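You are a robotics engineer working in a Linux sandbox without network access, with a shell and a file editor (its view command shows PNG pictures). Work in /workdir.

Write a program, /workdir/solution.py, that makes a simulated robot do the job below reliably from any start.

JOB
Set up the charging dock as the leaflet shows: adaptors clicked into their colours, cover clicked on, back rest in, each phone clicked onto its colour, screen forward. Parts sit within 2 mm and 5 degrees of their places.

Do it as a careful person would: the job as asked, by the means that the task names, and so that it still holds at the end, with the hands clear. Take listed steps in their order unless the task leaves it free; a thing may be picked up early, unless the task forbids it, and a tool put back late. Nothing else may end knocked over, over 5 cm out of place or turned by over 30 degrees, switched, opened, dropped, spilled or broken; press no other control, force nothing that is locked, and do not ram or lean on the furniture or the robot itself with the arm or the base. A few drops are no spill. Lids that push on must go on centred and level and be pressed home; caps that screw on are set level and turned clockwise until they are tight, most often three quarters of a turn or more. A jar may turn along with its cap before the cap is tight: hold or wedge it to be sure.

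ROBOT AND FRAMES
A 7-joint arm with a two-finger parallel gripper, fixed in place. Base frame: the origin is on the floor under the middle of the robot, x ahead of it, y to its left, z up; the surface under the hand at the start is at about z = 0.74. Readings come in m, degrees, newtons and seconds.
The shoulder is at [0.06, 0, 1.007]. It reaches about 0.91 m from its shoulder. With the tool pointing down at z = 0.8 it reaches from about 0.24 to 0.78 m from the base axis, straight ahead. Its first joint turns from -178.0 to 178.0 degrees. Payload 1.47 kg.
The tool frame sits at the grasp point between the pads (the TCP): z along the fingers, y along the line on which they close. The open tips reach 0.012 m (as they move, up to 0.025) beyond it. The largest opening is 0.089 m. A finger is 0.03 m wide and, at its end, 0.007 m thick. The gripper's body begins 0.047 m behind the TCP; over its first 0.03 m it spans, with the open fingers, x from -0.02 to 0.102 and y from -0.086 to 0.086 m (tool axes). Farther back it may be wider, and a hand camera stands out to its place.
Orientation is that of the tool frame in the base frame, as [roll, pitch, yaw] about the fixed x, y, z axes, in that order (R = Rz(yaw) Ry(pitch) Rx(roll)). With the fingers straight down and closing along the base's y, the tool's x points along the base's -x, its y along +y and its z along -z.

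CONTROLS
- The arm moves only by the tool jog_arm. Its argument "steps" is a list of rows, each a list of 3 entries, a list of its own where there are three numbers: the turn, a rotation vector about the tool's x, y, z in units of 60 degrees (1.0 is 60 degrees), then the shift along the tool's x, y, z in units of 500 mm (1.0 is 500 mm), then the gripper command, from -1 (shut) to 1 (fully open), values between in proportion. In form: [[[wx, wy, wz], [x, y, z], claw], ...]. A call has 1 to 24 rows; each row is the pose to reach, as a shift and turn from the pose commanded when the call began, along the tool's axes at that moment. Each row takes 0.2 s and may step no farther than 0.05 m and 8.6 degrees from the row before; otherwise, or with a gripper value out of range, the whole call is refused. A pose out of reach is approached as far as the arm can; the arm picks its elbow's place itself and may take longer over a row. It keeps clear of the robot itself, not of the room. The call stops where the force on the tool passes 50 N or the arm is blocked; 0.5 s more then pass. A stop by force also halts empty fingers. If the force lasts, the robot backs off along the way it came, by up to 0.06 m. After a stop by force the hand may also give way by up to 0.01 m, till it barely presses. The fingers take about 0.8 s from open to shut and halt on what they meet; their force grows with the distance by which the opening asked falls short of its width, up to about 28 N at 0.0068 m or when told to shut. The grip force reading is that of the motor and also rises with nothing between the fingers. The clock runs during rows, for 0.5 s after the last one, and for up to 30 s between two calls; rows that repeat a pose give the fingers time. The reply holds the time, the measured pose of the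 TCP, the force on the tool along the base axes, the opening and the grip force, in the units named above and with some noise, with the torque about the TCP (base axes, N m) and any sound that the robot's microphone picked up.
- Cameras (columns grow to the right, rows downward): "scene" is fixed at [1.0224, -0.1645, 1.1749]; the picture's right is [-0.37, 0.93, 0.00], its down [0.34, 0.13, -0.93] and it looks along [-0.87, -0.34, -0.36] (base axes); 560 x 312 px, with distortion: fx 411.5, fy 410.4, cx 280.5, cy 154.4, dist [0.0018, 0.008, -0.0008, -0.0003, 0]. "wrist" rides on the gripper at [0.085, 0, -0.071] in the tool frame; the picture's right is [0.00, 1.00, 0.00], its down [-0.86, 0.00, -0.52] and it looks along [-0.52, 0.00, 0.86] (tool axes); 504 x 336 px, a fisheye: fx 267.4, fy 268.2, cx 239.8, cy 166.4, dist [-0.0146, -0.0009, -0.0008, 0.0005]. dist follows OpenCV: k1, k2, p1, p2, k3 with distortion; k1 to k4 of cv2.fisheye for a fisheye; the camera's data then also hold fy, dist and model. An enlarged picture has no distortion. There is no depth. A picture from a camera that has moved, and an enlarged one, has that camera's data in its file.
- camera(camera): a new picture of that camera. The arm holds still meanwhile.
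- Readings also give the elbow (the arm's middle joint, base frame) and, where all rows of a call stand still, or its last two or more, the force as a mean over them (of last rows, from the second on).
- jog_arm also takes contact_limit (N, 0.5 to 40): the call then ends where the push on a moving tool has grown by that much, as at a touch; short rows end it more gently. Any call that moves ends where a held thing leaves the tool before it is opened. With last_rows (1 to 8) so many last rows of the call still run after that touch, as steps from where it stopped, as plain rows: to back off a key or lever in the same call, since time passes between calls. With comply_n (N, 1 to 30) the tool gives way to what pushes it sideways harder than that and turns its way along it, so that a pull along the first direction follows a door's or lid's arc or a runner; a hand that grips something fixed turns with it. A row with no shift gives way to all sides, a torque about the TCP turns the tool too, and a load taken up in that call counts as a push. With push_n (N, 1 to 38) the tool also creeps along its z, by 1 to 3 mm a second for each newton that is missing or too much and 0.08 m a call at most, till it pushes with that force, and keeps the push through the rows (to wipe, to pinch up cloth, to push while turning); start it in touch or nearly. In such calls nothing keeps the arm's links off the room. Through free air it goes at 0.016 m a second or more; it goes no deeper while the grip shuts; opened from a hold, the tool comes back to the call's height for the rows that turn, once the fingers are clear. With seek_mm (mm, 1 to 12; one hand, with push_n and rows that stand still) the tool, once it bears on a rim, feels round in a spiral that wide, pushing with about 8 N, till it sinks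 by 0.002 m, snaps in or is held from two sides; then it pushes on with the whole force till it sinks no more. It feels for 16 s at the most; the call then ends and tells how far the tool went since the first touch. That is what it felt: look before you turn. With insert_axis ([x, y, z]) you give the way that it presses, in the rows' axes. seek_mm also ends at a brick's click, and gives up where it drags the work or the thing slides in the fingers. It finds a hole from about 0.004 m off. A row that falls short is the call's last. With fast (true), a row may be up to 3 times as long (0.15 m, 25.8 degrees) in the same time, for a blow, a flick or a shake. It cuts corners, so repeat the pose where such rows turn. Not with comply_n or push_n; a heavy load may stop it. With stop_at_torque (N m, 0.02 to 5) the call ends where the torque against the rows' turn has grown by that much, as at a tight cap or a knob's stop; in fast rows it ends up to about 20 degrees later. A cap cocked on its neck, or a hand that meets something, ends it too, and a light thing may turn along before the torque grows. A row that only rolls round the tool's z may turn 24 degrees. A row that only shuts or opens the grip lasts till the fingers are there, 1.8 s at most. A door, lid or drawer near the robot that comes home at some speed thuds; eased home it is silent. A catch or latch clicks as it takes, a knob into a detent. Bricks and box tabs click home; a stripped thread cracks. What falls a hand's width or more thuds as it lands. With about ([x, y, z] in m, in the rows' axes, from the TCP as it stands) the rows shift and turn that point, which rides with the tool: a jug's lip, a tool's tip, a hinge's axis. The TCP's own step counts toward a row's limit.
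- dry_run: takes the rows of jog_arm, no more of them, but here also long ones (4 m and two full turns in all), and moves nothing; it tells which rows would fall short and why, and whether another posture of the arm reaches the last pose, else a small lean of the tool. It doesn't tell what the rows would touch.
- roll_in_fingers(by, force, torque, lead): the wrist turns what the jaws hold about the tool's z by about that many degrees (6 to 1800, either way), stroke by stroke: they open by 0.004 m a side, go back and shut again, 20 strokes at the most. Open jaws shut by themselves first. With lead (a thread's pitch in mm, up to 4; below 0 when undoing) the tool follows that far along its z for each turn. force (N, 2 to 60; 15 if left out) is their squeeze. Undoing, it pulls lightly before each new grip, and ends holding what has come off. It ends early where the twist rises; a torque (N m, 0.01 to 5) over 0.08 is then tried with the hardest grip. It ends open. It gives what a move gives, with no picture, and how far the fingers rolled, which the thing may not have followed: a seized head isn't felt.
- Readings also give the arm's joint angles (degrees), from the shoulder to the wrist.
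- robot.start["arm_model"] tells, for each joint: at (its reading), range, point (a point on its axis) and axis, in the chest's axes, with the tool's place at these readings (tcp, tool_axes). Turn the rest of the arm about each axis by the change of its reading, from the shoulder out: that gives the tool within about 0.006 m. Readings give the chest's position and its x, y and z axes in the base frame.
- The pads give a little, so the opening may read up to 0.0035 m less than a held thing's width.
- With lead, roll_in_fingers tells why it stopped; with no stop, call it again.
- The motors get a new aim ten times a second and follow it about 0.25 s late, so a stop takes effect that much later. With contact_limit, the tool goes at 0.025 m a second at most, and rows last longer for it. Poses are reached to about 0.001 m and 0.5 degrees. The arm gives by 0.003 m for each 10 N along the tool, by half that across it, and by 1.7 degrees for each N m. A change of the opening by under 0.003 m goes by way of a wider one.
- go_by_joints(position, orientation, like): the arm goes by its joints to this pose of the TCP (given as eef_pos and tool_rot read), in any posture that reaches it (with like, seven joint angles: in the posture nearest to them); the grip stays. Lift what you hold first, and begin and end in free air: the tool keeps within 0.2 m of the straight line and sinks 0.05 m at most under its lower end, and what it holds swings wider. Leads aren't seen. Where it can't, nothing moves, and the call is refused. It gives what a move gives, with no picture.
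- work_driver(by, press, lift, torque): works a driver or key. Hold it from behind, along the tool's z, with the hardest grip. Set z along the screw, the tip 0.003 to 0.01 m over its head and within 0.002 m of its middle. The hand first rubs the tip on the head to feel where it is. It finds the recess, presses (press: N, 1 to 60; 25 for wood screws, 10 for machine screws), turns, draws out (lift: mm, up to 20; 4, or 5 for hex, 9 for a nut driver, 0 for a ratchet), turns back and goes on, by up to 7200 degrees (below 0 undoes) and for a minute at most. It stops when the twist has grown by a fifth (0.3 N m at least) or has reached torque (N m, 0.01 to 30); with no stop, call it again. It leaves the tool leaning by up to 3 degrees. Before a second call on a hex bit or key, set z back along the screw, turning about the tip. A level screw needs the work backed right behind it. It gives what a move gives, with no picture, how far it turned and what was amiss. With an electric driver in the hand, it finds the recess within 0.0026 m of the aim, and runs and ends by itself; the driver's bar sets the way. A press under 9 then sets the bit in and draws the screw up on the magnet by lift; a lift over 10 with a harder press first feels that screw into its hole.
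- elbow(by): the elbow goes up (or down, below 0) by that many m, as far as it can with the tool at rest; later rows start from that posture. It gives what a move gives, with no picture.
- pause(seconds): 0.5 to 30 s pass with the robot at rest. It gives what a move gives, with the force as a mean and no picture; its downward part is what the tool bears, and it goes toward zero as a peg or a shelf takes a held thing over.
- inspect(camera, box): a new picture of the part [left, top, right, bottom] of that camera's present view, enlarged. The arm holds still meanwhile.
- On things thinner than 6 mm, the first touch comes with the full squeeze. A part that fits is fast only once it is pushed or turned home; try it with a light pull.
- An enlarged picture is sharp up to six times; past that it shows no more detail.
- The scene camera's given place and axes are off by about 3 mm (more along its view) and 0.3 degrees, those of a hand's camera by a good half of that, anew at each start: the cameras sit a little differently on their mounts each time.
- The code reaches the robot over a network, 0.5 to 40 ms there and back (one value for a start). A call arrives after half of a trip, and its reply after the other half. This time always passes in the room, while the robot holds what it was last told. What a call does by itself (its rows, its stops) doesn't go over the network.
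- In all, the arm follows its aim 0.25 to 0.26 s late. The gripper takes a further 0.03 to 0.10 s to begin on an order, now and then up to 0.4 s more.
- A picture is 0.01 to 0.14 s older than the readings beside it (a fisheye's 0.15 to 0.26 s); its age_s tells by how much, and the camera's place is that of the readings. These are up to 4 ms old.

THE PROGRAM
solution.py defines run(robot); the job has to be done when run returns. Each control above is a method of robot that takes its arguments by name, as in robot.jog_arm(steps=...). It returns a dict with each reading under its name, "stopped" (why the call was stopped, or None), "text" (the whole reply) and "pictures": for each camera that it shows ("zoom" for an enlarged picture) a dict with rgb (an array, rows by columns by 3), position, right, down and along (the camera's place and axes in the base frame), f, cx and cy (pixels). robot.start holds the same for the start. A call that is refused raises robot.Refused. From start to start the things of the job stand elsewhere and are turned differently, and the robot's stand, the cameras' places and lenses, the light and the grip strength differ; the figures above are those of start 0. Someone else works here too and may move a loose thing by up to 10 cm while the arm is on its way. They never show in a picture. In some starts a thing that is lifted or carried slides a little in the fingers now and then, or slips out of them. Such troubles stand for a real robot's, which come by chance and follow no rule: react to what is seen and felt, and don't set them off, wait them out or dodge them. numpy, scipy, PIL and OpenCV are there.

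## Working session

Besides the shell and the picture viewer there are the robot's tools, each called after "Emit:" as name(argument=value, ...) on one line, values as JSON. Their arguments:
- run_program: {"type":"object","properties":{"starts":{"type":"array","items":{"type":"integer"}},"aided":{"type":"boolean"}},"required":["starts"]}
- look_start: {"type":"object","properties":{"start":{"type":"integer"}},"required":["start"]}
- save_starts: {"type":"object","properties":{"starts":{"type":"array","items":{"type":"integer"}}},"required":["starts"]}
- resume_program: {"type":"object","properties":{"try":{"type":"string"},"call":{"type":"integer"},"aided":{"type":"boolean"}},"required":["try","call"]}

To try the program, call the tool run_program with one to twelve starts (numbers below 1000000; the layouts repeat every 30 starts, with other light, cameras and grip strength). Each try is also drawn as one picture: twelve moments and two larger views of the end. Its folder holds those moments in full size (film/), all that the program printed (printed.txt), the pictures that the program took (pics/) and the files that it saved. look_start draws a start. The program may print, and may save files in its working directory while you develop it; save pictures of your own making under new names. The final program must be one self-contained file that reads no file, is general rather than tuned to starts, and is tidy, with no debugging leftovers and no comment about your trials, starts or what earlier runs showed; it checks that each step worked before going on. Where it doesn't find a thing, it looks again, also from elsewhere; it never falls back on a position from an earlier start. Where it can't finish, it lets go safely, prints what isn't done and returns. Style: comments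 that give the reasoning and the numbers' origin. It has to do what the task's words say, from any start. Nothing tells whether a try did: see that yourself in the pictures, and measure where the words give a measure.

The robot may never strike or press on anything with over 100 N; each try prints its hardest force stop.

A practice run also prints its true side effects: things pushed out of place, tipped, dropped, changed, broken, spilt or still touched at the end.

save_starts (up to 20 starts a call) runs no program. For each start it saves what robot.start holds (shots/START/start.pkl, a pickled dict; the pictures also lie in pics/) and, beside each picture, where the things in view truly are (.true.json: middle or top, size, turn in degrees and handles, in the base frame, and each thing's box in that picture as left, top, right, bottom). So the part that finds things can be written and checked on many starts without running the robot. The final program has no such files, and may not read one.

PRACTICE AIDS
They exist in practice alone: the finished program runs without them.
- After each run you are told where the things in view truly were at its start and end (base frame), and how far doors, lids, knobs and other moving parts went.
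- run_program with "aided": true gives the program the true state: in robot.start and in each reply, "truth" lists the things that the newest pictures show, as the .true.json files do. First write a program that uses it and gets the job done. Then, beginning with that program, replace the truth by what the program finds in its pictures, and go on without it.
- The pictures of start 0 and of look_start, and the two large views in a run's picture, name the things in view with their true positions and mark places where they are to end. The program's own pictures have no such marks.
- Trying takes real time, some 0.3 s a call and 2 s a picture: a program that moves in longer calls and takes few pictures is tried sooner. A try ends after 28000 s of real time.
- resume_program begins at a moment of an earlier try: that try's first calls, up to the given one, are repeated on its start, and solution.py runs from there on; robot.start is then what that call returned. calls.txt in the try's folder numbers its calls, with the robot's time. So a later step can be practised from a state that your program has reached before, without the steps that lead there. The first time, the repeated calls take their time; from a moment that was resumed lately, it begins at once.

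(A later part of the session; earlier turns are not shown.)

```bash
cd /workdir; wc -l dev/p?.py; cat dev/p1.py
```

```text
  356 dev/p1.py
  252 dev/p2.py
  189 dev/p3.py
  767 dev/p4.py
 1564 total
"""Sets up the charging dock: adaptors, cover, back rest, phones, in the leaflet's order.

The dock's printed marks calibrate the hand camera. Each part is then found in pictures, gripped
across its thickness, measured again between the fingers, and lowered onto the freshly measured
dock under a force guard. The click of its latch tells that it is home; the back rest has none,
so its depth is felt and its lean is looked at. A part that is moved or dropped is looked for,
set right if need be, and taken again.

Lengths are in mm, angles in degrees, forces in N; poses are 4 x 4 matrices. The dock's frame
lies in the middle of its top: x from the red to the blue socket, y to the back, z up. A part's
frame lies in the middle of its body, with the same axes once it is fitted.
"""
import contextlib
import itertools
import re
from dataclasses import dataclass, replace

import cv2
import numpy as np
from numpy.linalg import inv, norm
from scipy.ndimage import gaussian_filter1d, map_coordinates
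from scipy.optimize import least_squares
from scipy.spatial.transform import Rotation


class Setback(Exception):
    """A step did not work; it may work when it is begun afresh."""


# ---------------------------------------------------------------------------- geometry

def shift(x=0.0, y=0.0, z=0.0):
    pose = np.eye(4)
    pose[:3, 3] = x, y, z
    return pose


def turn(x=0.0, y=0.0, z=0.0):
    pose = np.eye(4)
    pose[:3, :3] = Rotation.from_rotvec([x, y, z], degrees=True).as_matrix()
    return pose


def moved(pose, by):
    """The pose after a shift by[:3] and a turn by[3:] in its own axes."""
    return pose @ shift(*by[:3]) @ turn(*by[3:])


def offset(pose, other):
    """The shift and turn, in the axes of pose, that lead to the other pose."""
    step = inv(pose) @ other
    return np.r_[step[:3, 3], Rotation.from_matrix(step[:3, :3]).as_rotvec(degrees=True)]


def placed(pose, points):
    return np.asarray(points, float) @ pose[:3, :3].T + pose[:3, 3]


def heading(vector):
    return np.degrees(np.arctan2(vector[1], vector[0]))


def tilt(pose):
    return np.degrees(np.arccos(np.clip(pose[2, 2], -1, 1)))


def wrapped(angle):
    return (angle + 180) % 360 - 180


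def box(pose, low, high):
    """A box from corner to corner in the frame of pose, as (its middle's pose, half sizes)."""
    low, high = np.array(low, float), np.array(high, float)
    return pose @ shift(*(low + high) / 2), (high - low) / 2


def gaps(poses, halves, other):
    """How far each of these boxes stays from the other one, by separating axes."""
    rel = inv(other[0]) @ poses
    own = rel[:, :3, :3].transpose(0, 2, 1)
    fixed = np.broadcast_to(np.eye(3), own.shape)
    crossed = np.cross(own[:, :, None], fixed[:, None]).reshape(-1, 9, 3)
    axes = np.concatenate([own, fixed, crossed], axis=1)
    length = norm(axes, axis=2)
    apart = (np.abs(np.einsum("nak,nk->na", axes, rel[:, :3, 3])) - np.abs(axes) @ other[1]
             - np.einsum("nak,nk->na", np.abs(axes @ rel[:, :3, :3]), halves))
    return np.where(length > 0.05, apart / np.maximum(length, 0.05), -np.inf).max(axis=1)


# ---------------------------------------------------------------------------- the hand's shape

FINGER_HALF_WIDTH = 15.0
FULL_OPENING = 89.0


def tip_reach(opening):
    """How far the tips stand beyond the TCP; the fingers swing on an arc (measured by touch)."""
    return float(np.interp(opening, [20, 40, 60, 89], [25.3, 23.9, 21.2, 12.4]))


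def hand_boxes(opening):
    """Wrist, plug, camera, body, fingers and knuckles in the tool frame, after the data sheet,
    pictures and touch."""
    tool, tip, pad = np.eye(4), tip_reach(opening), opening / 2
    boxes = [box(tool, (-40, -58, -300), (40, 58, -77)),
             box(tool, (-58, -22, -130), (-30, 22, -82)),
             box(tool, (20, -18, -135), (110, 18, -63)),
             box(tool, (-20, -55, -77), (26, 55, -47))]
    for side in (tool, turn(z=180)):
        boxes += [box(side, (-15, pad, tip - 7), (15, pad + 7.5, tip)),
                  box(side, (-15, pad, tip - 42), (15, pad + 14, tip - 7)),
                  box(side, (-19, pad + 2, tip - 62), (19, pad + 24, tip - 34)),
                  box(side, (-19, pad + 8, -77), (19, max(pad + 42, 62), tip - 50))]
    return boxes


# ---------------------------------------------------------------------------- pictures

class View:
    """A picture and its camera. A hand camera's view also knows the tool that carried it."""

    def __init__(self, picture, tool=None, mount=None, opening=0.0):
        self.rgb = np.asarray(picture["rgb"], np.float32)[..., :3]
        self.size = np.array(self.rgb.shape[1::-1])
        self.focal = np.array([picture["f"], picture.get("fy", picture["f"])], float)
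        self.centre = np.array([picture["cx"], picture["cy"]], float)
        self.fisheye = picture.get("model") == "fisheye"
        self.dist = np.array(picture.get("dist", np.zeros(5)), float)
        self.tool, self.mount, self.opening = tool, mount, opening
        self.given = shift(*np.multiply(picture["position"], 1000))
        axes = np.column_stack([picture["right"], picture["down"], picture["along"]])
        self.given[:3, :3] = Rotation.from_matrix(axes).as_matrix()

    @property
    def pose(self):
        return self.given if self.tool is None else self.tool @ self.mount

    def per_mm(self, pose):
        return self.focal[0] / norm(pose[:3, 3] - self.pose[:3, 3])

    def project(self, points):
        x, y, z = placed(inv(self.pose), points).T
        if self.fisheye:
            off_axis = np.hypot(x, y) + 1e-9
            angle = np.arctan2(off_axis, z)
            scale = angle * np.polyval([*self.dist[::-1], 1], angle ** 2) / off_axis
        else:
            z = np.maximum(z, 1.0)
            squared = np.minimum((x * x + y * y) / z ** 2, 2.0)
            scale = (1 + self.dist[0] * squared + self.dist[1] * squared ** 2) / z
        return np.column_stack([x * scale, y * scale]) * self.focal + self.centre

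    def on_level(self, pixels, z):
        """Where the rays of these pixels meet the level z."""
        flat = ((np.atleast_2d(pixels) - self.centre) / self.focal)[None]
        undistort = cv2.fisheye.undistortPoints if self.fisheye else cv2.undistortPoints
        flat = undistort(flat, np.eye(3), self.dist).reshape(-1, 2)
        rays = np.column_stack([flat, np.ones(len(flat))]) @ self.pose[:3, :3].T
        eye = self.pose[:3, 3]
        return eye + rays * ((z - eye[2]) / np.minimum(rays[:, 2], -1e-3))[:, None]

    def sees(self, points, blockers=()):
        """Which points lie in the picture, with neither the hand nor a blocker in the way."""
        pixels = self.project(points)
        seen = np.all((pixels > 3) & (pixels < self.size - 4), axis=1)
        if self.tool is not None:
            in_sight = hand_boxes(self.opening + 0.8)[3:]
            blockers = [*blockers, *((self.tool @ at, half) for at, half in in_sight)]
        for at, half in blockers:
            eye = placed(inv(at), self.pose[:3, 3])
            ray = placed(inv(at), points) - eye + 1e-9
            ends = np.sort([(-half - eye) / ray, (half - eye) / ray], axis=0)
            enters, leaves = ends[0].max(axis=1), ends[1].min(axis=1)
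            seen &= ~((enters < leaves) & (enters < 1) & (leaves > 0))
        return seen

    def sample(self, pixels):
        rows_cols = [pixels[..., 1], pixels[..., 0]]
        return np.stack([map_coordinates(self.rgb[..., k], rows_cols, order=1, mode="nearest")
                         for k in range(3)], axis=-1)


def strength(rgb, look):
    """How much colours have a look, scaled so that the things with it reach about 1 and the
    wood, the grey board and white stay near 0. Ratios, so that the exposure hardly matters."""
    r, g, b = rgb[..., 0], rgb[..., 1], rgb[..., 2]
    total = r + g + b + 40
    if look == "red":
        return (r - g - np.abs(g - b)) / total / 0.34
    if look == "green":
        return (g - np.maximum(r, b)) / total / 0.17
    if look == "blue":
        return (b - np.maximum(r, g)) / total / 0.21
    if look == "yellow":
        return (np.minimum(r, g) - b - np.abs(r - g) / 2) / total / 0.2
    if look == "white":
        return np.log(rgb.min(axis=-1) + 15) / 0.6
    return -np.log(total) / 0.6


def blobs(view, look, level=0.45, least=4, known=()):
    """The convex outlines of the regions whose strength of that look passes the level, without
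    the known things, each given by points round it."""
    mask = (strength(cv2.GaussianBlur(view.rgb, (0, 0), 0.6), look) > level).astype(np.uint8)
    for points in known:
        hull = cv2.convexHull(np.round(view.project(points)).astype(np.int32))
        cv2.fillConvexPoly(mask, hull, 0)
        cv2.polylines(mask, [hull], True, 0, 3)
    mask = cv2.morphologyEx(mask, cv2.MORPH_CLOSE, np.ones((3, 3), np.uint8))
    count, labels, stats, _ = cv2.connectedComponentsWithStats(mask)
    return [cv2.convexHull(np.argwhere(labels == k)[:, ::-1].astype(np.float32))[:, 0]
            for k in range(1, count) if stats[k, cv2.CC_STAT_AREA] >= least]


def middle(outline):
    return (outline.min(axis=0) + outline.max(axis=0)) / 2


# ---------------------------------------------------------------------------- models of edges

class Mark:
    """A flat rectangle on a part: a printed field or the rim of a hole. It faces up in the frame
    `face`. look is that of its inside (None: any change). It counts only in searches of at most
    `within` mm, as it could be mistaken for a neighbouring edge in wider ones."""

    def __init__(self, centre, half, corner, look, sides="+x -x +y -y", within=np.inf, face=np.eye(4)):
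        frame, points, tangents = face @ shift(*centre), [], []
        for side in sides.split():
            across = "xy".index(side[1])
            along, sign = np.eye(3)[1 - across], 1 if side[0] == "+" else -1
            span = half[1 - across] - corner
            for t in np.linspace(-span, span, int(np.clip(span, 5, 50))):
                points.append(sign * half[across] * np.eye(3)[across] + t * along)
                tangents.append(along)
        self.points, self.tangents = placed(frame, points), placed(face, tangents)
        self.centre, self.normal, self.look, self.within = frame[:3, 3], frame[:3, 2], look, within

    def outline(self, view, pose):
        facing = (placed(inv(pose), view.pose[:3, 3]) - self.centre) @ self.normal > 0
        return (self.points, self.tangents) if facing else (np.empty((0, 3)), np.empty((0, 3)))


class Solid:
    """A box with the edges along `axis` rounded and the others bevelled, seen by its outline."""

    def __init__(self, centre, half, axis, corner, bevel, look, within=np.inf):
        self.centre, self.look, self.within = np.array(centre, float), look, within
        angles = np.radians(np.repeat([0, 90, 180, 270], 5) + np.tile(np.linspace(0, 90, 5), 4))
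        quadrant = np.repeat([[1, 1], [-1, 1], [-1, -1], [1, -1]], 5, axis=0)
        core = quadrant * (np.delete(half, axis) - corner)
        ring = np.column_stack([np.cos(angles), np.sin(angles)])
        self.points = self.centre + np.vstack([
            np.insert(core + (corner - inset) * ring, axis,
                      sign * (half[axis] - bevel + inset), axis=1)
            for sign in (-1, 1) for inset in (0, bevel)])

    def outline(self, view, pose):
        eye = placed(inv(view.pose) @ pose, self.points)
        flat = (eye[:, :2] / np.maximum(eye[:, 2:], 1) * view.focal).astype(np.float32)
        hull = cv2.convexHull(flat, returnPoints=False)[:, 0]
        hull = np.append(hull, hull[0])
        run = np.r_[0, np.cumsum(norm(np.diff(flat[hull], axis=0), axis=1) + 1e-6)]
        at = np.linspace(0, run[-1], int(np.clip(run[-1] / 2, 24, 600)), endpoint=False)
        side = np.searchsorted(run, at, side="right") - 1
        first, second = self.points[hull[side]], self.points[hull[side + 1]]
        share = ((at - run[side]) / np.diff(run)[side])[:, None]
        return first + share * (second - first), (second - first) / norm(second - first, axis=1)[:, None]


def find_edges(view, shapes, pose, reach, blockers=()):
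    """Searches across the model's visible outlines, up to reach mm each way, for the true edges.
    Gives the model's points, the pixels found for them (nan if none) and the search directions."""
    found = [(np.empty((0, 3)), np.empty((0, 2)), np.empty((0, 2)))]
    for shape in shapes:
        if reach > shape.within:
            continue
        points, tangents = shape.outline(view, pose)
        seen = view.sees(placed(pose, points), blockers)
        if not seen.any():
            continue
        points, tangents = points[seen], tangents[seen]
        world = placed(pose, points)
        pixels = view.project(world)
        along = view.project(placed(pose, points + 0.05 * tangents)) - pixels
        along /= norm(along, axis=1)[:, None] + 1e-12
        out = along[:, ::-1] * [1, -1]
        inside = view.project(placed(pose, [shape.centre]))
        out *= np.sign(np.sum(out * (pixels - inside), axis=1))[:, None]

        span = max(2.0, reach * view.focal[0] / np.median(norm(world - view.pose[:3, 3], axis=1)))
        steps = np.arange(-round(2 * span) - 8, round(2 * span) + 9) / 2
        line = pixels[:, None] + steps[None, :, None] * out[:, None]
        colours = np.mean([view.sample(line + k * along[:, None]) for k in (-1, 0, 1)], axis=0)
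        slope = gaussian_filter1d(colours, 1.8, axis=1, order=1)
        if shape.look is None:
            drop = norm(slope, axis=2) / (gaussian_filter1d(colours.mean(axis=2), 4, axis=1) + 30)
        else:
            drop = -gaussian_filter1d(strength(colours, shape.look), 2.2, axis=1, order=1)
        nearness = (np.abs(steps) <= span) / (1 + 0.7 * (steps / span) ** 2)
        best = np.argmax(drop * nearness, axis=1)
        rows = np.arange(len(best))

        # The look tells which edge it is; the plain colour change places it without bias.
        change = colours[rows, np.maximum(best - 5, 0)] - colours[rows, np.minimum(best + 5, len(steps) - 1)]
        steep = -np.einsum("nsk,nk->ns", slope, change)
        close = np.abs(np.arange(len(steps)) - best[:, None]) <= 3
        peak = np.clip(np.argmax(np.where(close, steep, -np.inf), axis=1), 1, len(steps) - 2)
        before, top, after = (steep[rows, peak + k] for k in (-1, 0, 1))
        between = np.clip((before - after) / (2 * (before - 2 * top + after) - 1e-9), -1, 1)
        edge = pixels + out * (steps[peak] + between / 2)[:, None]
        edge[drop[rows, best] < 0.02] = np.nan
        found.append((points, edge, out))
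    return [np.vstack(column) for column in zip(*found)]


def misses(view, pose, edges):
    """How many pixels the model's points lie from the edges found for them."""
    points, pixels, out = edges
    return np.sum((view.project(placed(pose, points)) - pixels) * out, axis=1)


def robust_solve(errors, start, spread, scale, noise):
    """Least squares with Cauchy weights on errors(x) (pixels, each uncertain by noise; nan is
    left out), with x held to 0 +- spread."""
    x, spread = np.array(start, float), np.array(spread, float)
    for _ in range(5):
        now = errors(x)
        use = np.isfinite(now)
        slopes = np.column_stack([(errors(x + 0.01 * e) - now)[use] / 0.01 for e in np.eye(len(x))])
        weighted = slopes.T / (1 + (now[use] / scale) ** 2) / noise ** 2
        x -= np.linalg.solve(weighted @ slopes + np.diag(spread ** -2),
                             weighted @ now[use] + x * spread ** -2)
    return x


def fit(views, shapes, guess, spread, reaches, blockers=()):
    """The pose near the guess (within about spread, per axis) that lays the shapes on the
    pictures' edges, and the share of their visible outline that then lies on an edge."""
    x = np.zeros(6)
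    for reach in reaches:
        edges = [find_edges(v, shapes, moved(guess, x), reach, blockers) for v in views]

        def errors(by):
            return np.concatenate([misses(v, moved(guess, by), e) for v, e in zip(views, edges)])

        per_mm = np.mean([view.per_mm(guess) for view in views])
        # An edge's points err together, so the whole outline counts as four measurements.
        noise = np.hypot(0.3, 0.08 * per_mm) * np.sqrt(len(errors(x)) / 4 + 1)
        x = robust_solve(errors, x, spread, max(0.6, reach * per_mm / 4), noise)
    # Several views agree with each other only as well as the camera's place is known.
    hits = np.abs(errors(x)) < max(1.0, (0.25 if len(views) == 1 else 0.6) * per_mm)
    # A long part's sides also match when it lies further along, so its cross edges count apart.
    out = np.vstack([found[2] for found in edges])
    sides = np.abs(out @ np.linalg.eigh(out.T @ out)[1][:, 1]) > 0.7
    share = min(hits[sides].sum() / max(sides.sum(), 20), hits[~sides].sum() / max((~sides).sum(), 3))
    return moved(guess, x), share
```

```bash
cd /workdir; cat dev/p3.py
```

```text
# ---------------------------------------------------------------------------- the arm

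DOWN = turn(x=180)

# From the arm's model: the links from the shoulder to the elbow and on to the wrist, the angle by
# which the forearm's axis dips under the second link, and the wrist's place from the TCP.
UPPER_LINK, LOWER_LINK, FOREARM_DIP = 297.7, 351.2, 12.75
WRIST_BEHIND, WRIST_ASIDE = 247.0, 76.0


def raised(pose, by):
    return shift(z=by) @ pose


def upward(tool):
    """The steepest way up that keeps the pads in their planes."""
    up = np.array([0, 0, 1]) - tool[2, 1] * tool[:3, 1]
    return up / norm(up)


def backed(tool, by):
    return shift(*by * upward(tool)) @ tool


class Arm:
    """The robot's controls, in mm and poses."""

    def __init__(self, robot):
        self.robot, self.claw = robot, 1.0
        self.sound = None          # the last snap or pop that was heard
        self.latched = 0           # the snaps less the pops
        self.note(robot.start)
        self.shoulder = np.multiply(robot.start["chest position"], 1000) + [60, 0, 0]
        self.lens = robot.start["pictures"]["wrist"]
        self.mount = inv(self.tool) @ View(self.lens).given

    def call(self, control, **arguments):
        """Uses a control and listens: a latch snaps as it takes, and pops as it lets go."""
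        try:
            reply = getattr(self.robot, control)(**arguments)
        except self.robot.Refused as refusal:
            raise Setback(f"the robot refused a move ({refusal})") from None
        for line in re.findall(r"^heard.*", reply["text"], re.MULTILINE):
            for sound in re.findall(r"snap|pop", line):
                self.sound, self.latched = sound, self.latched + (1 if sound == "snap" else -1)
        return reply

    def note(self, reply):
        self.reply, self.rested = reply, False
        self.tool = shift(*np.multiply(reply["eef_pos"], 1000))
        self.tool[:3, :3] = Rotation.from_euler("xyz", reply["tool_rot"], degrees=True).as_matrix()
        self.opening = 1000 * reply["grip_width"]
        self.force = np.array(reply.get("mean force", reply["wrist_force"]))
        self.joints = np.array(reply["joint angles"])
        self.stopped = bool(reply["stopped"]) or "out of reach" in reply["text"]

    # Ways are laid out round the shoulder, as radius, bearing, height, roll and two tilts. The
    # roll is about the last joint's angle, so a straight way in it never crosses that joint's stop.

    def polar(self, tool, near=0.0):
        out = (tool[:3, 3] - self.shoulder)[:2]
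        yaw = heading([tool[0, 0] - tool[1, 1], tool[1, 0] + tool[0, 1]])
        roll = near + wrapped(heading(out) - yaw - near)
        return np.r_[norm(out), heading(out), tool[2, 3], roll, offset(turn(z=yaw) @ DOWN, tool)[3:5]]

    def here(self):
        return self.polar(self.tool, self.joints[6])

    def tool_at(self, place):
        radius, bearing, z, roll, *tilts = place
        return (shift(*self.shoulder[:2], z) @ turn(z=bearing) @ shift(radius) @ turn(z=-roll)
                @ DOWN @ turn(*tilts))

    def way(self, start, end, step):
        """Tool poses from one polar place to another, at most step mm and 7.5 degrees apart."""
        change = end - start
        length = norm([change[0], np.radians(change[1]) * max(start[0], end[0]), change[2]])
        angle = abs(change[1] - change[3]) + norm(change[4:])
        count = int(max(length / step, angle / min(step, 7.5))) + 1
        return np.array([self.tool_at(place) for place in np.linspace(start, end, count + 1)[1:]])

    def reaches(self, tools, spare=9):
        """Whether the arm gets to all these poses with its elbow upright. spare is the stretch
        to be left over, in mm; the room left at the other limits grows with it."""
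        tools = np.asarray(tools)
        axis = tools[:, :3, 2]
        forearm = behind = tools[:, :3, 3] - WRIST_BEHIND * axis - self.shoulder
        # The wrist lies aside of the tool's axis toward the forearm, which depends on it in turn.
        for _ in range(5):
            aside = np.cross(axis, np.cross(forearm, axis))
            wrist = behind - WRIST_ASIDE * aside / norm(aside, axis=1, keepdims=True)
            stretch, out = norm(wrist, axis=1), norm(wrist[:, :2], axis=1, keepdims=True)
            fold = (LOWER_LINK ** 2 + stretch ** 2 - UPPER_LINK ** 2) / (2 * LOWER_LINK * stretch)
            slope = np.arcsin(wrist[:, 2] / stretch) - np.arccos(np.clip(fold, -1, 1)) - np.radians(FOREARM_DIP)
            forearm = np.column_stack([np.cos(slope)[:, None] * wrist[:, :2] / out, np.sin(slope)])
        under = np.column_stack([np.sin(slope)[:, None] * wrist[:, :2] / out, -np.cos(slope)])
        roll = heading([np.sum(aside * tools[:, :3, k], axis=1) for k in (0, 1)])
        return bool(stretch.max() < UPPER_LINK + LOWER_LINK - spare
                    and stretch.min() > 180 + 10 * spare                   # clear of the robot's column
                    and np.abs(roll).max() < 175 - 2.5 * spare             # the last joint's stop
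                    and np.sum(axis * under, axis=1).min() > spare / 40)   # the wrist stays bent down

    def jog(self, tools, **options):
        steps = np.round([offset(self.tool, tool) for tool in tools], 4)
        rows = [[(step[3:] / 60).tolist(), (step[:3] / 500).tolist(), self.claw] for step in steps]
        self.note(self.call("jog_arm", steps=rows, **options))

    def follow(self, tools, **options):
        """Goes along the poses; tells whether it came through without being stopped."""
        for first in range(0, len(tools), 24):
            self.jog(tools[first:first + 24], **options)
            if self.stopped:
                return False
        return True

    def untwist(self):
        """The arm picks its elbow's place itself and may drift toward its joints' stops. It is
        set upright in steps of 30 degrees, during which the tool strays by a few mm only."""
        before = np.inf
        while 20 < abs(self.joints[2]) < before - 5:
            before = abs(self.joints[2])
            bearing = heading(placed(self.tool, (0, 0, -WRIST_BEHIND)) - self.shoulder)
            twist = np.array([wrapped(self.joints[0] - bearing), 0, self.joints[2], 0, 0, 0, 0])
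            like = self.joints - twist * min(1, 30 / np.abs(twist).max())
            try:
                self.note(self.call("go_by_joints", position=self.reply["eef_pos"],
                                    orientation=self.reply["tool_rot"], like=like.tolist()))
            except Setback:
                return             # there is no room for it here; it is tried again further on

    def roll_to(self, roll):
        """Turns the hand where it is, with the fingers straight down."""
        self.follow(self.way(self.here(), np.r_[self.here()[:3], roll, 0, 0], 36))

    def glide(self, goal, step=15.0, **options):
        """A short move straight to the goal."""
        here = self.here()
        return self.follow(self.way(here, self.polar(goal, here[3]), step), **options)

    def nudge(self, by):
        """A small shift along the base's axes; the two still rows give a mean force."""
        self.jog([shift(*by) @ self.tool] * 3)

    def creep(self, goal, start, point):
        """Brings a point that rides with the tool exactly to its goal, coming from start (a shift
        off the goal); tells whether nothing was in the way. The arm lands up to 1 mm off, at
        random. So the steps are short, and each corrects less than the one before, which
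        averages those errors out."""
        start = np.array(start, float)
        for _ in range(4):
            if not self.glide(shift(*start) @ goal, 8, contact_limit=4):
                return False
            if norm(offset(self.tool, goal)[3:]) < 0.3:
                break
        for left, gain in ((1, 1), (0.75, 0.7), (0.5, 0.4), (0.25, 0.3), (0, 0.5), (0, 0.5), (0, 0.5)):
            error = placed(goal, point) + left * start - placed(self.tool, point)
            if left == 0 and norm(error[:2]) < 0.6:
                break
            self.jog([shift(*gain * error - min(left, 0.25) * start) @ self.tool], contact_limit=4)
            if self.stopped:
                return False
        return True

    def open_to(self, opening):
        self.claw = 2 * opening / FULL_OPENING - 1
        self.jog([self.tool])

    def rest(self):
        """The hand camera's pictures are up to 0.26 s old, and the arm lags as much again."""
        if not self.rested:
            self.note(self.call("pause", seconds=0.6))
            self.rested = True

    def look(self, points=None):
        """A picture by the hand camera: the whole of it, or enlarged (up to six times, 84
        pixels) on these points."""
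        self.rest()
        if points is None:
            picture = self.call("camera", camera="wrist")["pictures"]["wrist"]
        else:
            lens = View(self.lens, self.tool, self.mount)
            pixels = np.clip(lens.project(points), 0, lens.size)
            side = np.clip(1.15 * np.ptp(pixels, axis=0).max() + 16, 84, lens.size.min())
            corner = np.clip(middle(pixels) - side / 2, 0, lens.size - side)
            frame = [int(edge) for edge in (*corner, *(corner + side))]
            picture = self.call("inspect", camera="wrist", box=frame)["pictures"]["zoom"]
        return View(picture, self.tool, self.mount, self.opening)
```

```bash
cd /workdir; head -c 29000 dev/p4.py
```

```text
# ---------------------------------------------------------------------------- the workplace

MARGIN = 11.0                      # room left on fast ways: rough places, cut corners, the arm's lag
GUARD = 4.0                        # well over the force's noise, and under half of what drags the board


class Bench:
    """What is known of the workplace, and the ways of finding it out and moving about in it."""

    def __init__(self, arm):
        self.arm = arm
        self.adaptors = [adaptor(colour) for colour in SOCKETS]
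        self.cover, self.back_rest = cover(), back_rest()
        # The camera mostly rides on the red side, so that side stays free for longest.
        self.phones = [phone(colour) for colour in reversed(SOCKETS)]
        self.parts = [*self.adaptors, self.cover, self.back_rest, *self.phones]
        self.calibrated = False
        self.dock = None
        self.board = None          # the dock's frame as it first stood; the holders stay there
        self.held = None           # the part in the hand
        self.hold = None           # its pose in the tool's frame
        self.grip = None           # how it was taken
        self.sag = 0.0             # the room that is left under it for sliding

    def where(self, part):
        if part is self.held:
            return self.arm.tool @ self.hold
        return self.dock @ part.seat if part.fitted else part.pose

    def bodies(self, *without):
        return [part.bounds(self.where(part)) for part in self.parts
                if part not in without and self.where(part) is not None]

    def dock_box(self):
        return box(self.dock, (-DOCK_HALF[0], -DOCK_HALF[1], -DOCK_HEIGHT), (*DOCK_HALF, 0))

    def obstacles(self, without=None):
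        # A missing part may stand anywhere, so the table counts as that much higher.
        table = max([-DOCK_HEIGHT - BOARD_THICKNESS] + [
            part.stored + part.half[2] + part.above for part in self.parts if self.where(part) is None])
        return [box(self.board, (-2000, -2000, -500), (2000, 2000, table)),
                box(self.board, *BOARD),
                box(self.board @ LEAFLET, (-220, 0, 0), (220, 150, 330)),
                self.dock_box(),
                *(box(part.home, *part.holder) for part in self.parts
                  if part.home is not None and part.holder),
                *self.bodies(without, self.held)]

    def clear(self, tools, margin=MARGIN, opening=None, without=None, sag=True):
        """Whether the hand, with what it holds, stays that far from the room at these poses."""
        moving = hand_boxes(self.arm.opening if opening is None else opening)
        if self.held:
            moving.append(self.held.bounds(self.hold, self.sag * sag))
        poses = np.concatenate([np.asarray(tools) @ at for at, _ in moving])
        halves = np.repeat([half for _, half in moving], len(tools), axis=0)
        return all(gaps(poses, halves, thing).min() > margin for thing in self.obstacles(without))

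    def clear_above(self, place):
        """The lowest polar place straight above this one that is well clear of the room."""
        places = [place + [0, 0, rise, 0, 0, 0] for rise in range(0, 250, 5)]
        return next((p for p in places if self.clear([self.arm.tool_at(p)], MARGIN + 1)), places[-1])

    def route(self, goal):
        """The legs of the lowest free way to the goal, or None: straight up, across, straight
        down. Where the arm is too short for that, the way across is drawn in toward it."""
        arm = self.arm
        start, end = arm.here(), arm.polar(goal)
        if not arm.reaches([goal], 7):
            return None
        out, over = self.clear_above(start), self.clear_above(end)
        if not self.clear(arm.way(over, end, 10), 2, sag=False):
            return None
        detours = itertools.product(range(0, 320, 20), (0, 50, 100, 160))
        for rise, inward in sorted(detours, key=lambda detour: detour[0] + detour[1] / 3):
            level = min(out[2], over[2]) + rise
            high = [np.r_[p[0] - inward, p[1], max(p[2], level), p[3:]] for p in (out, over)]
            stops = [out, *high, over]
            across = np.vstack([arm.way(a, b, 10) for a, b in zip(stops, stops[1:])])
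            if arm.reaches(across, 5) and self.clear(across):
                stops = [start, *high, end] if inward == 0 else [start, *stops, end]
                step = 12 if self.held else 36
                return [arm.way(a, b, step) for a, b in zip(stops, stops[1:]) if norm(b - a) > 0.5]
        return None

    def travel(self, *goals):
        """Goes to the first of the goals to which there is a free way. A part may slide in the
        fingers at any time, so it is carried under a force guard, and higher once it has touched."""
        legs = next((legs for legs in map(self.route, goals) if legs is not None), None)
        if legs is None:
            raise Setback("there is no free way")
        for piece in (piece for leg in legs for piece in np.array_split(leg, len(leg) // 16 + 1)):
            if not self.arm.follow(piece, **({"contact_limit": GUARD} if self.held else {})):
                self.sag = min(self.sag + SLIDE, 3 * SLIDE)
                raise Setback("the arm was stopped on its way")
            if self.clear([self.arm.tool]):
                self.arm.untwist()

    def aim(self, target, distance, yaw, lean):
        """Points the hand camera at the target, with the hand turned by yaw from the dock; a
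        lean of 31 degrees makes it look straight down. Where that is too far or too near, the
        hand swings about the target, toward the shoulder or away from it."""
        tool = turn(z=heading(self.dock[:, 0]) + yaw) @ DOWN @ turn(y=lean)
        tool = shift(*(target - placed(tool @ self.arm.mount, (0, 0, distance)))) @ tool
        pivot = shift(*target) @ turn(z=heading(target - self.arm.shoulder))
        self.travel(*(raised(pivot @ turn(y=-swing) @ inv(pivot) @ tool, rise)
                      for swing in sorted(range(-30, 46, 5), key=abs) for rise in (0, 25, 50)))

    # ------------------------------------------------------------------------ the dock

    def dock_marks(self):
        """The labels, and the patches that nothing covers yet."""
        return DOCK_LABELS + [patch for patch, part in zip(DOCK_PATCHES, self.adaptors)
                              if not part.fitted]

    def look_at_dock(self):
        return self.arm.look(placed(self.dock, np.vstack([m.points for m in self.dock_marks()])))

    def measure_dock(self, reaches=(3, 1.5, 0.7)):
        """Renews the dock's place from a picture; tells whether it was seen there."""
        height = 0.2 if self.calibrated else 5
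        # An edge that a part all but hides blurs with that part's outline.
        blockers = [(at, half + 1.5) for at, half in self.bodies()]
        pose, share = fit([self.look_at_dock()], self.dock_marks(), self.dock,
                          [4, 4, height, 0.05, 0.05, 2], reaches, blockers)
        if share > 0.55:
            self.dock = shift(*pose[:2, 3], self.dock[2, 3]) @ turn(z=heading(pose[:, 0]))
        return share > 0.55

    def spot_dock(self):
        """The dock's rough pose. Nothing is known of the room yet, so the hand only turns where it is."""
        arm, z = self.arm, TABLE_Z + BOARD_THICKNESS + DOCK_HEIGHT
        guess = dock_guess(View(arm.call("camera", camera="scene")["pictures"]["scene"]), z)
        for roll in (np.clip(arm.here()[3], -120, 120), 110, 55, 0, -55, -110):
            arm.roll_to(roll)
            arm.untwist()
            guess = dock_guess(arm.look(), z) if guess is None else guess
            if guess is not None:
                self.dock = self.board = guess
                return
        raise Setback("the dock is not to be seen")

    def find_dock(self):
        """Looks for the dock from above, around where it was last seen."""
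        around = self.dock
        for x, y in ((0, -30), (-80, -100), (80, -100)):
            self.aim(placed(around, (x, y, 0)), 330, 180, 20)
            guess = dock_guess(self.arm.look(), around[2, 3])
            if guess is not None:
                self.dock = guess
                if self.measure_dock((8, 5, 3, 1.5, 0.7)):
                    return
                self.dock = around
        raise Setback("the dock is not to be seen")

    def calibrate(self):
        """The camera sits some 2 mm off its given place. Three views of the dock's marks with
        the hand turned and leant differently tell that error apart from the dock's own place."""
        self.spot_dock()
        self.find_dock()
        arm, marks, views = self.arm, self.dock_marks(), []
        for yaw, lean in ((180, 31), (90, 0), (0, 10)):
            self.aim(placed(self.dock, (0, -15, 0)), 255, yaw, lean)
            views.append(self.look_at_dock())

        def errors(by):
            for view in views:
                view.mount = moved(arm.mount, by[:6])
            return np.concatenate([misses(view, moved(self.dock, by[6:]), found)
                                   for view, found in zip(views, edges)])

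        x = np.zeros(12)
        for reach in (6, 4, 2, 1, 0.6):
            edges = [find_edges(view, marks, moved(self.dock, x[6:]), reach) for view in views]
            x = robust_solve(errors, x, [3, 3, 3, 0.3, 0.3, 0.3, 9, 9, 9, 0.02, 0.02, 3], reach, 1.3)
            on_edge = np.mean(np.abs(errors(x)) < 1)
        if on_edge < 0.75:
            raise Setback("the views of the dock disagree")
        arm.mount = moved(arm.mount, x[:6])
        self.dock = self.board = moved(self.dock, x[6:])
        self.calibrated = True

    # ------------------------------------------------------------------------ the loose parts

    def guesses(self, view, part):
        """Rough poses that the picture suggests for a part, off the dock and the leaflet."""
        z = self.board[2, 3] + part.stored
        if part is self.cover:
            poses = cover_guesses(view, z + part.half[2])
        else:
            # These parts look alike both ways round, but for a phone's screen (see find_screens).
            poses = [pose @ turn(z=180 * (pose[:, 0] @ self.board[:, 0] < 0))
                     for pose in solid_guesses(view, part, z)]
        return [pose for pose in poses
                if np.any(np.abs(offset(self.dock, pose)[:2]) > DOCK_HALF)
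                and offset(self.board, pose)[1] < LEAFLET[1, 3]
                and norm(offset(self.board, pose)[:2]) < 520]

    def lose(self, part):
        part.last, part.pose = self.where(part)[:3, 3], None
        self.held = None if part is self.held else self.held

    def measure(self, part, guess, reaches):
        """A part's pose by an enlarged picture, or None if it does not stand near the guess."""
        view = self.arm.look(part.corners(guess))
        blockers = self.bodies(part) + ([box(guess, *part.holder)] if part.sunk else [])
        pose, share = fit([view], part.shapes, guess, part.play, reaches, blockers)
        return pose if share > 0.45 else None

    def survey(self, wanted):
        """Looks down on the room round the dock, and from further places while a part is missing."""
        wanted = [part for part in wanted if part.pose is None]
        for x, y, yaw in ((-130, -55, 90), (150, -55, 90), (0, -200, 180), (-260, 20, 180),
                          (240, -130, 180), (-220, -180, 180), (0, 50, 180)):
            missing = [part for part in wanted if part.pose is None]
            if not missing:
                break
            self.aim(placed(self.board, (x, y, 0)), 330, yaw, 25)
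            self.arm.open_to(FULL_OPENING)
            view = self.arm.look()
            for part in missing:
                for guess in self.guesses(view, part)[:3]:
                    if part.pose is None:
                        part.pose = self.measure(part, guess, (8, 4, 2, 1))
                part.home = part.pose if part.home is None else part.home
        self.find_screens([part for part in wanted if part in self.phones and part.pose is not None])

    def find_screens(self, phones):
        """Looks at the phones from the front: a screen is dark, a back has the case's colour."""
        if phones:
            centre = np.mean([part.pose[:3, 3] for part in phones], axis=0)
            self.aim(centre - 170 * self.board[:3, 1], 280, 180, 31)
            view = self.arm.look()
        for part in phones:
            face = [(x, -part.half[1], z) for x in (-16, 0, 16) for z in (0, 12, 24, 36)]
            colours = view.sample(view.project(placed(part.pose, face)))
            if np.median(strength(colours, part.colour)) > 0.6:
                part.pose = part.pose @ turn(z=180)

    def sight(self, view, part, near):
        """The outline of a part that lies anyhow within 200 mm of a point, or None. For the
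        cover it is that of its stripe."""
        if part is self.cover:
            guesses = sorted(cover_guesses(view, near[2]), key=lambda pose: norm(pose[:3, 3] - near))
            outlines = [view.project(placed(pose, STRIPE.points)) for pose in guesses[:1]]
        else:
            known = [placed(self.dock, mark.points) for mark in DOCK_LABELS + DOCK_PATCHES
                     if mark.look == part.colour]
            known += [other.corners(self.where(other)) for other in self.parts
                      if other.colour == part.colour and self.where(other) is not None]
            outlines = regions(view, part.colour, known)
        best, best_span = None, 0.6 * np.median(part.half)
        for outline in outlines:
            points = view.on_level(outline, near[2])
            span = norm(np.ptp(points, axis=0)) / 2
            if (best_span < span < 2 * norm(part.half) and norm(middle(points) - near) < 200
                    and placed(inv(self.board), middle(points))[1] < LEAFLET[1, 3]):
                best, best_span = outline, span
        return best

    def locate(self, part):
        """Finds a part that has fallen or been moved, in whatever way it now lies, by enlarged
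        pictures from above and from three sides."""
        arm, sightings = self.arm, []
        centre = np.r_[part.last[:2], self.board[2, 3] - DOCK_HEIGHT / 2]
        around = norm(part.half) + part.below + 4
        for roll, lean in ((-90, 31), (-140, -10), (0, 0), (150, -20)):
            yaw = heading(centre - arm.shoulder) - heading(self.dock[:, 0]) - roll
            self.aim(centre, max(250, 2.6 * around), yaw, lean)
            arm.open_to(FULL_OPENING)
            view = arm.look()
            outline = self.sight(view, part, centre)
            spot = centre if outline is None else view.on_level(middle(outline), centre[2])
            view = arm.look(spot + around * np.r_[np.eye(3), -np.eye(3)])
            outline = self.sight(view, part, centre)
            if outline is not None:
                sightings.append((view, outline))
                centre = crossing(sightings, centre[2])
        # The outlines are truer now that the height is known. A false one may be among them.
        sightings = [(view, self.sight(view, part, centre)) for view, _ in sightings]
        sightings = [sighting for sighting in sightings if sighting[1] is not None]
        for count in range(len(sightings), 1, -1):
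            for some in itertools.combinations(sightings, count):
                part.pose = attitude(part, some, crossing(some, centre[2]), [self.dock_box(), *self.bodies(part)])
                if part.pose is not None:
                    return


# ---------------------------------------------------------------------------- the job

TRIES = 15
LIGHT_PUSH = 7.0                   # clearly a touch, yet too little to drag the loose dock
PAD = np.array([(x, 0, -z) for x in np.arange(-14.25, 15, 1.5) for z in np.arange(0.75, 24, 1.5)])


@dataclass
class Grip:
    tool: np.ndarray               # the tool's pose in the part's frame
    width: float                   # how thick the part is between the pads
    opening: float                 # how wide the fingers come and go
    hover: float                   # how far they back off to be clear of it
    goal: np.ndarray = None        # where it is to be set down, if not in its seat


class Job(Bench):

    def feasible(self, part, grip, tools):
        """Whether the hand, open or shut, has room and reach at these poses."""
        return self.arm.reaches(tools) and all(
            self.clear(tools, 0.8, opening, part) for opening in (grip.width, grip.opening))

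    def plan_grip(self, part, pose):
        """The plainest grip from above that suits both the pose and the part's seat, or None.
        Far places need the wrist leant toward the robot."""
        width, hover = 2 * part.half[1], part.half[2] + part.above - part.tips + 18
        choices = itertools.product((0, 180), (0, 10, 20, 25, 30, 35), part.grips)
        for flip, lean, along in sorted(choices, key=lambda c: c[0] / 20 + c[1] + abs(c[2]) / 2):
            # A leant finger is moved over so that its low corner still lies on the part.
            tips = part.tips + FINGER_HALF_WIDTH * np.sin(np.radians(lean))
            grip = Grip(turn(z=flip) @ shift(along - lean / 5, 0, tips) @ turn(z=180) @ DOWN
                        @ turn(y=lean) @ shift(z=-tip_reach(width)), width, width + 16, hover)
            tools = [raised(end @ grip.tool, rise) for end in (pose, self.dock @ part.seat)
                     for rise in np.linspace(0, part.lift, 4)]
            if tilt(pose) < 30 and self.feasible(part, grip, tools):
                return grip
        return None

    def usable(self, part, grip, pose):
        """Whether a part at this pose can be taken or let go by the grip."""
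        tool = pose @ grip.tool
        return (tilt(tool) > 115 and self.feasible(part, grip, [backed(tool, by) for by in (0, 15, 35)])
                and self.clear([raised(backed(tool, 35), by) for by in range(0, 120, 15)], 2.5, grip.opening, part))

    def any_grips(self, part, pose, righting=False):
        """The usable grips of a part that lies anyhow, the firmest first; with righting, only
        those that can also hold it upright. The table allows leans from -38 (the camera is then
        low) to 60."""
        centre, half = part.bounds(np.eye(4))
        grips = []
        for axis, side in itertools.product(range(3), (1, -1)):
            closing, width = side * np.eye(3)[axis], 2 * half[axis]
            down = pose[2, axis] * np.eye(3)[axis] - pose[2, :3]
            if norm(down) < 0.68 or width > FULL_OPENING - 16:
                continue
            # End to end, an adaptor is held by its plug and its tongue, which are thinner.
            frame, face = (centre.copy(), part.half * 0.6) if axis == 2 else (np.eye(4), part.half)
            frame[:3, :3] = np.column_stack([np.cross(closing, down) / norm(down), closing, down / norm(down)])
            for along, lean, aside, depth in itertools.product(
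                    (0, 0.4, -0.4), (0, 15, -15, 30, -30, 52, 60), (0, 7, -7, 12.5, -12.5), (8, 5, 3, 1.5, -2.5)):
                tips = shift(*along * face * frame[:3, 0]) @ frame @ turn(y=lean) @ shift(aside, 0, depth)
                bearing = np.all(np.abs(placed(tips, PAD) - frame[:3, 3]) < face, axis=1).mean()
                for room in (16, 7) if bearing > 0.03 and (tilt(tips) > 115 or not righting) else ():
                    grips.append((min(bearing, 0.3) * room * (1 - abs(along)) - abs(lean) / 1e3,
                                  Grip(tips @ shift(z=-tip_reach(width)), width, width + room, 35)))
        return [grip for _, grip in sorted(grips, key=lambda rated: -rated[0]) if self.usable(part, grip, pose)]

    def spots(self, part, stances):
        """Poses in these stances, as seen from the shoulder, where the board or the table before
        it has room for the part and the fingers; the nearest first."""
        poses, (_, board, *others) = [], self.obstacles(part)
        for x, y in itertools.product(range(-220, 221, 55), (-250, -190, -120, -85, -20, 45)):
            beside = y < BOARD[0][1]
            point = placed(self.board, (x, y, -DOCK_HEIGHT - BOARD_THICKNESS * beside))
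            for stance in stances:
                pose = shift(*point) @ turn(z=heading(point - self.arm.shoulder)) @ stance
                pose = raised(pose, point[2] - part.corners(pose)[:, 2].min())
                at, half = part.bounds(pose)
                if all(gaps(at[None], half[None], other)[0] > 22 for other in others + [board] * beside):
                    poses.append(pose)
        return sorted(poses, key=lambda pose: norm((pose - part.pose)[:2, 3]))

    def plan_move(self, part, grips, goals):
        return next((replace(grip, goal=goal) for grip in grips for goal in goals
                     if self.usable(part, grip, goal)), None)

    def plan_detour(self, part):
        """A grip that takes an awkwardly lying part to a free spot: upright if the hand can turn
        it that far, else laid so that the next grip can. The hand leans furthest across the
        arm's plane and well away from the shoulder. The cover is let go on one edge instead, and
        settles by itself."""
        quarters = [turn(z=yaw) for yaw in (0, 180, 90, -90)]
        grips = self.any_grips(part, part.pose)
        upright = [goal for goal in self.spots(part, quarters)[:48] if self.plan_grip(part, goal)]
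        grip = self.plan_move(part, grips, upright)
        if grip or not grips:
            return grip
        if part is self.cover:
            aslant = [yaw @ turn(x=roll) for yaw in quarters for roll in (45, -45)]
            return self.plan_move(part, grips, self.spots(part, aslant)[:80])
        lying = max((turn(x=-90) @ face for face in quarters), key=lambda stance: stance[2] @ part.pose[2])
        for goal in self.spots(part, [turn(z=yaw) @ lying for yaw in (-15, 195, 5, 175)]):
            grip = norm((goal[:3, 3] - self.arm.shoulder)[:2]) > 430 and self.plan_move(part, grips, [goal])
            if grip and self.plan_move(part, self.any_grips(part, goal, righting=True), upright):
                return grip
        return None

    def pushes(self, part):
        """The free pushes for a part, those that leave it the most room first. It runs straightest
        when pushed square to a side. A long part would spin if pushed otherwise, and a leaning one
        would topple if pushed far across."""
        at, half = part.bounds(raised(part.pose, 2))
        bottom = part.corners(part.pose)[:, 2].min()
        others = [thing for thing in self.obstacles(part) if thing[0][2, 3] + thing[1][2] > bottom + 2]
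        if half.max() > 50:
            choices = [(90, 27), (270, 27), *itertools.product((0, 180), (45, 27))]
        else:
            choices = itertools.product(np.arange(0, 360, 22.5), (45, 27))
        rated = []
        for angle, length in choices:
            push = placed(turn(z=heading(at[:, np.argmax(half)]) + angle), (length, 0, 0))
            swept = np.array([shift(*share * push) @ at for share in np.linspace(0, 1, 5)])
            room = np.min([gaps(swept, np.tile(half, (5, 1)), other) for other in others], axis=0)
            if room.min() > min(room[0], 1) - 1:
                rated.append((min(room[-1], 25) + length / 9 - 8 * abs(np.sin(np.radians(2 * angle))), push))
        return [push for _, push in sorted(rated, key=lambda entry: -entry[0])]

    def beside(self, part, way):
        """Poses of the shut fingers just behind a part that is to be pushed this way. Their flat
        side leads if there is room for it, as their back has a step that a part may jam under."""
        corners = part.corners(part.pose)
        heights = np.arange(corners[:, 2].min() + 2.5, corners[:, 2].max() - 5, 4)
        for height, swing, aside, yaw in itertools.product(heights, (0, 15, 30), (0, 8, -8), (0, 180, 90, -90)):
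            foot = shift(*corners[:, :2].mean(axis=0), height)
            pivot = foot @ turn(z=heading(foot[:3, 3] - self.arm.shoulder))
            tool = foot @ turn(z=heading(way)) @ shift(y=aside) @ turn(z=yaw) @ DOWN @ shift(z=-tip_reach(0))
            tool = raised(pivot @ turn(y=-swing) @ inv(pivot) @ tool, FINGER_HALF_WIDTH * np.sin(np.radians(swing)))
            starts = (shift(*-(np.ptp(corners @ way) / 2 + back) * way) @ tool for back in range(4, 26, 2))
            yield from itertools.islice((start for start in starts if self.clear([start], 1.5, 0)), 1)

    def hooked(self, part, way):
        """Poses of the shut fingers with one corner in a window of the level cover, which can so
        be drawn off a wall. Leant by 20 degrees along the way, the corner sinks in by 2.3 mm."""
        windows = WINDOWS if part is self.cover and tilt(part.pose) < 15 else []
        for window, lean, yaw in itertools.product(windows, (25, -25), (90, -90)):
            tool = turn(z=heading(way)) @ turn(y=20) @ turn(z=yaw) @ DOWN @ turn(y=lean)
            tips = placed(tool, list(itertools.product((-15, 15), (-7.5, 7.5), [tip_reach(0)])))
            yield shift(*placed(part.pose, window.centre - [0, 0, 2.5]) + 2 * way - tips[tips[:, 2].argmin()]) @ tool

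    def plan_shove(self, part):
        """A pose of the shut fingers at a part, their push from there, and how that move is
        guarded: a push ends at a touch, while a hook is kept pressed in."""
        for push in self.pushes(part):
            way = push / norm(push)
            for starts, guard in ((self.beside(part, way), {"contact_limit": 6}),
                                  (self.hooked(part, way), {"push_n": 2})):
                for start in starts:
                    tools = [raised(start, 30), *(shift(*share * push) @ start for share in np.linspace(0, 1, 5))]
                    if self.arm.reaches(tools) and self.clear(tools, 0.8, 0, part):
                        return start, push, guard
        raise Setback("it can be neither gripped nor pushed")

    def grasp(self, part, grip):
        """Shuts the fingers on a part. If it is bound for its seat, it is first measured once
        more from just above."""
        arm = self.arm
        arm.open_to(grip.opening)
        self.travel(backed(self.where(part) @ grip.tool, grip.hover))
        pose = self.where(part)
        if not part.fitted and grip.goal is None:
            self.lose(part)
            pose = part.pose = self.measure(part, pose, (5, 3, 1.5, 0.7))
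            if pose is None:
                raise Setback("it is not where it was")

        tool = pose @ grip.tool
        arm.glide(backed(tool, grip.hover - 10))
        if not arm.creep(tool, 10 * upward(tool), (0, 0, tip_reach(grip.width))):
            self.lose(part)
            raise Setback("the fingers met something")
        arm.open_to(0)
        # The pads have centred and squared it; what is left of the arm's error stays in the hold.
        self.held, self.grip, self.sag = part, grip, part.sag
        self.hold = inv(moved(grip.tool, offset(tool, arm.tool) * [1, 0, 1, 0, 1, 0]))
        self.check_hold()

    def holding(self):
        """The opening tells whether the part is still there; soft pads may read 3.5 mm less."""
        if self.held and not -min(3.5, self.grip.width / 2) < self.arm.opening - self.grip.width < 1.5:
            self.lose(self.held)
            self.arm.open_to(self.grip.opening)
        return self.held is not None

    def check_hold(self):
        if not self.holding():
            raise Setback("it is not between the fingers")

    def measure_hold(self):
        """Looks how far the part has slid in the fingers: without end, if it cannot be made out.
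        The camera sees it edge-on there, so only clear changes count."""
        part, pose = self.held, self.where(self.held)
        view = self.arm.look(part.corners(pose))
        self.check_hold()
        unmoved, *slid = [fit([view], part.shapes, raised(pose, -slide), [1, 0.2, 1.5, 0.2, 1, 0.2], (2, 1, 0.6))
                          for slide in np.arange(0, part.half[2] - part.tips, 3)]
        seen, share = max([unmoved] + [result for result in slid if result[1] > unmoved[1] + 0.1],
                          key=lambda result: result[1])
        if share < 0.55:
            return np.inf
        change = offset(pose, seen)
        self.hold = moved(self.hold, change * (np.abs(change) > [1.2, np.inf, 2.8, np.inf, 1.5, np.inf]))
        return norm((self.grip.tool @ self.hold)[:3, 3])

    def level_rest(self):
        """Renews the grip on the back rest without letting it topple: it is stood on the dock
        behind the cover, and the fingers, barely open, slide down on it to their place."""
        arm, rest = self.arm, self.back_rest
        tool = self.dock @ shift(0, 32, rest.half[2]) @ self.grip.tool
        self.hold, self.sag = inv(self.grip.tool), rest.half[2] - rest.tips - MARGIN
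        self.travel(raised(tool, self.sag + MARGIN))
        arm.glide(tool, 3, contact_limit=2)
        s
```

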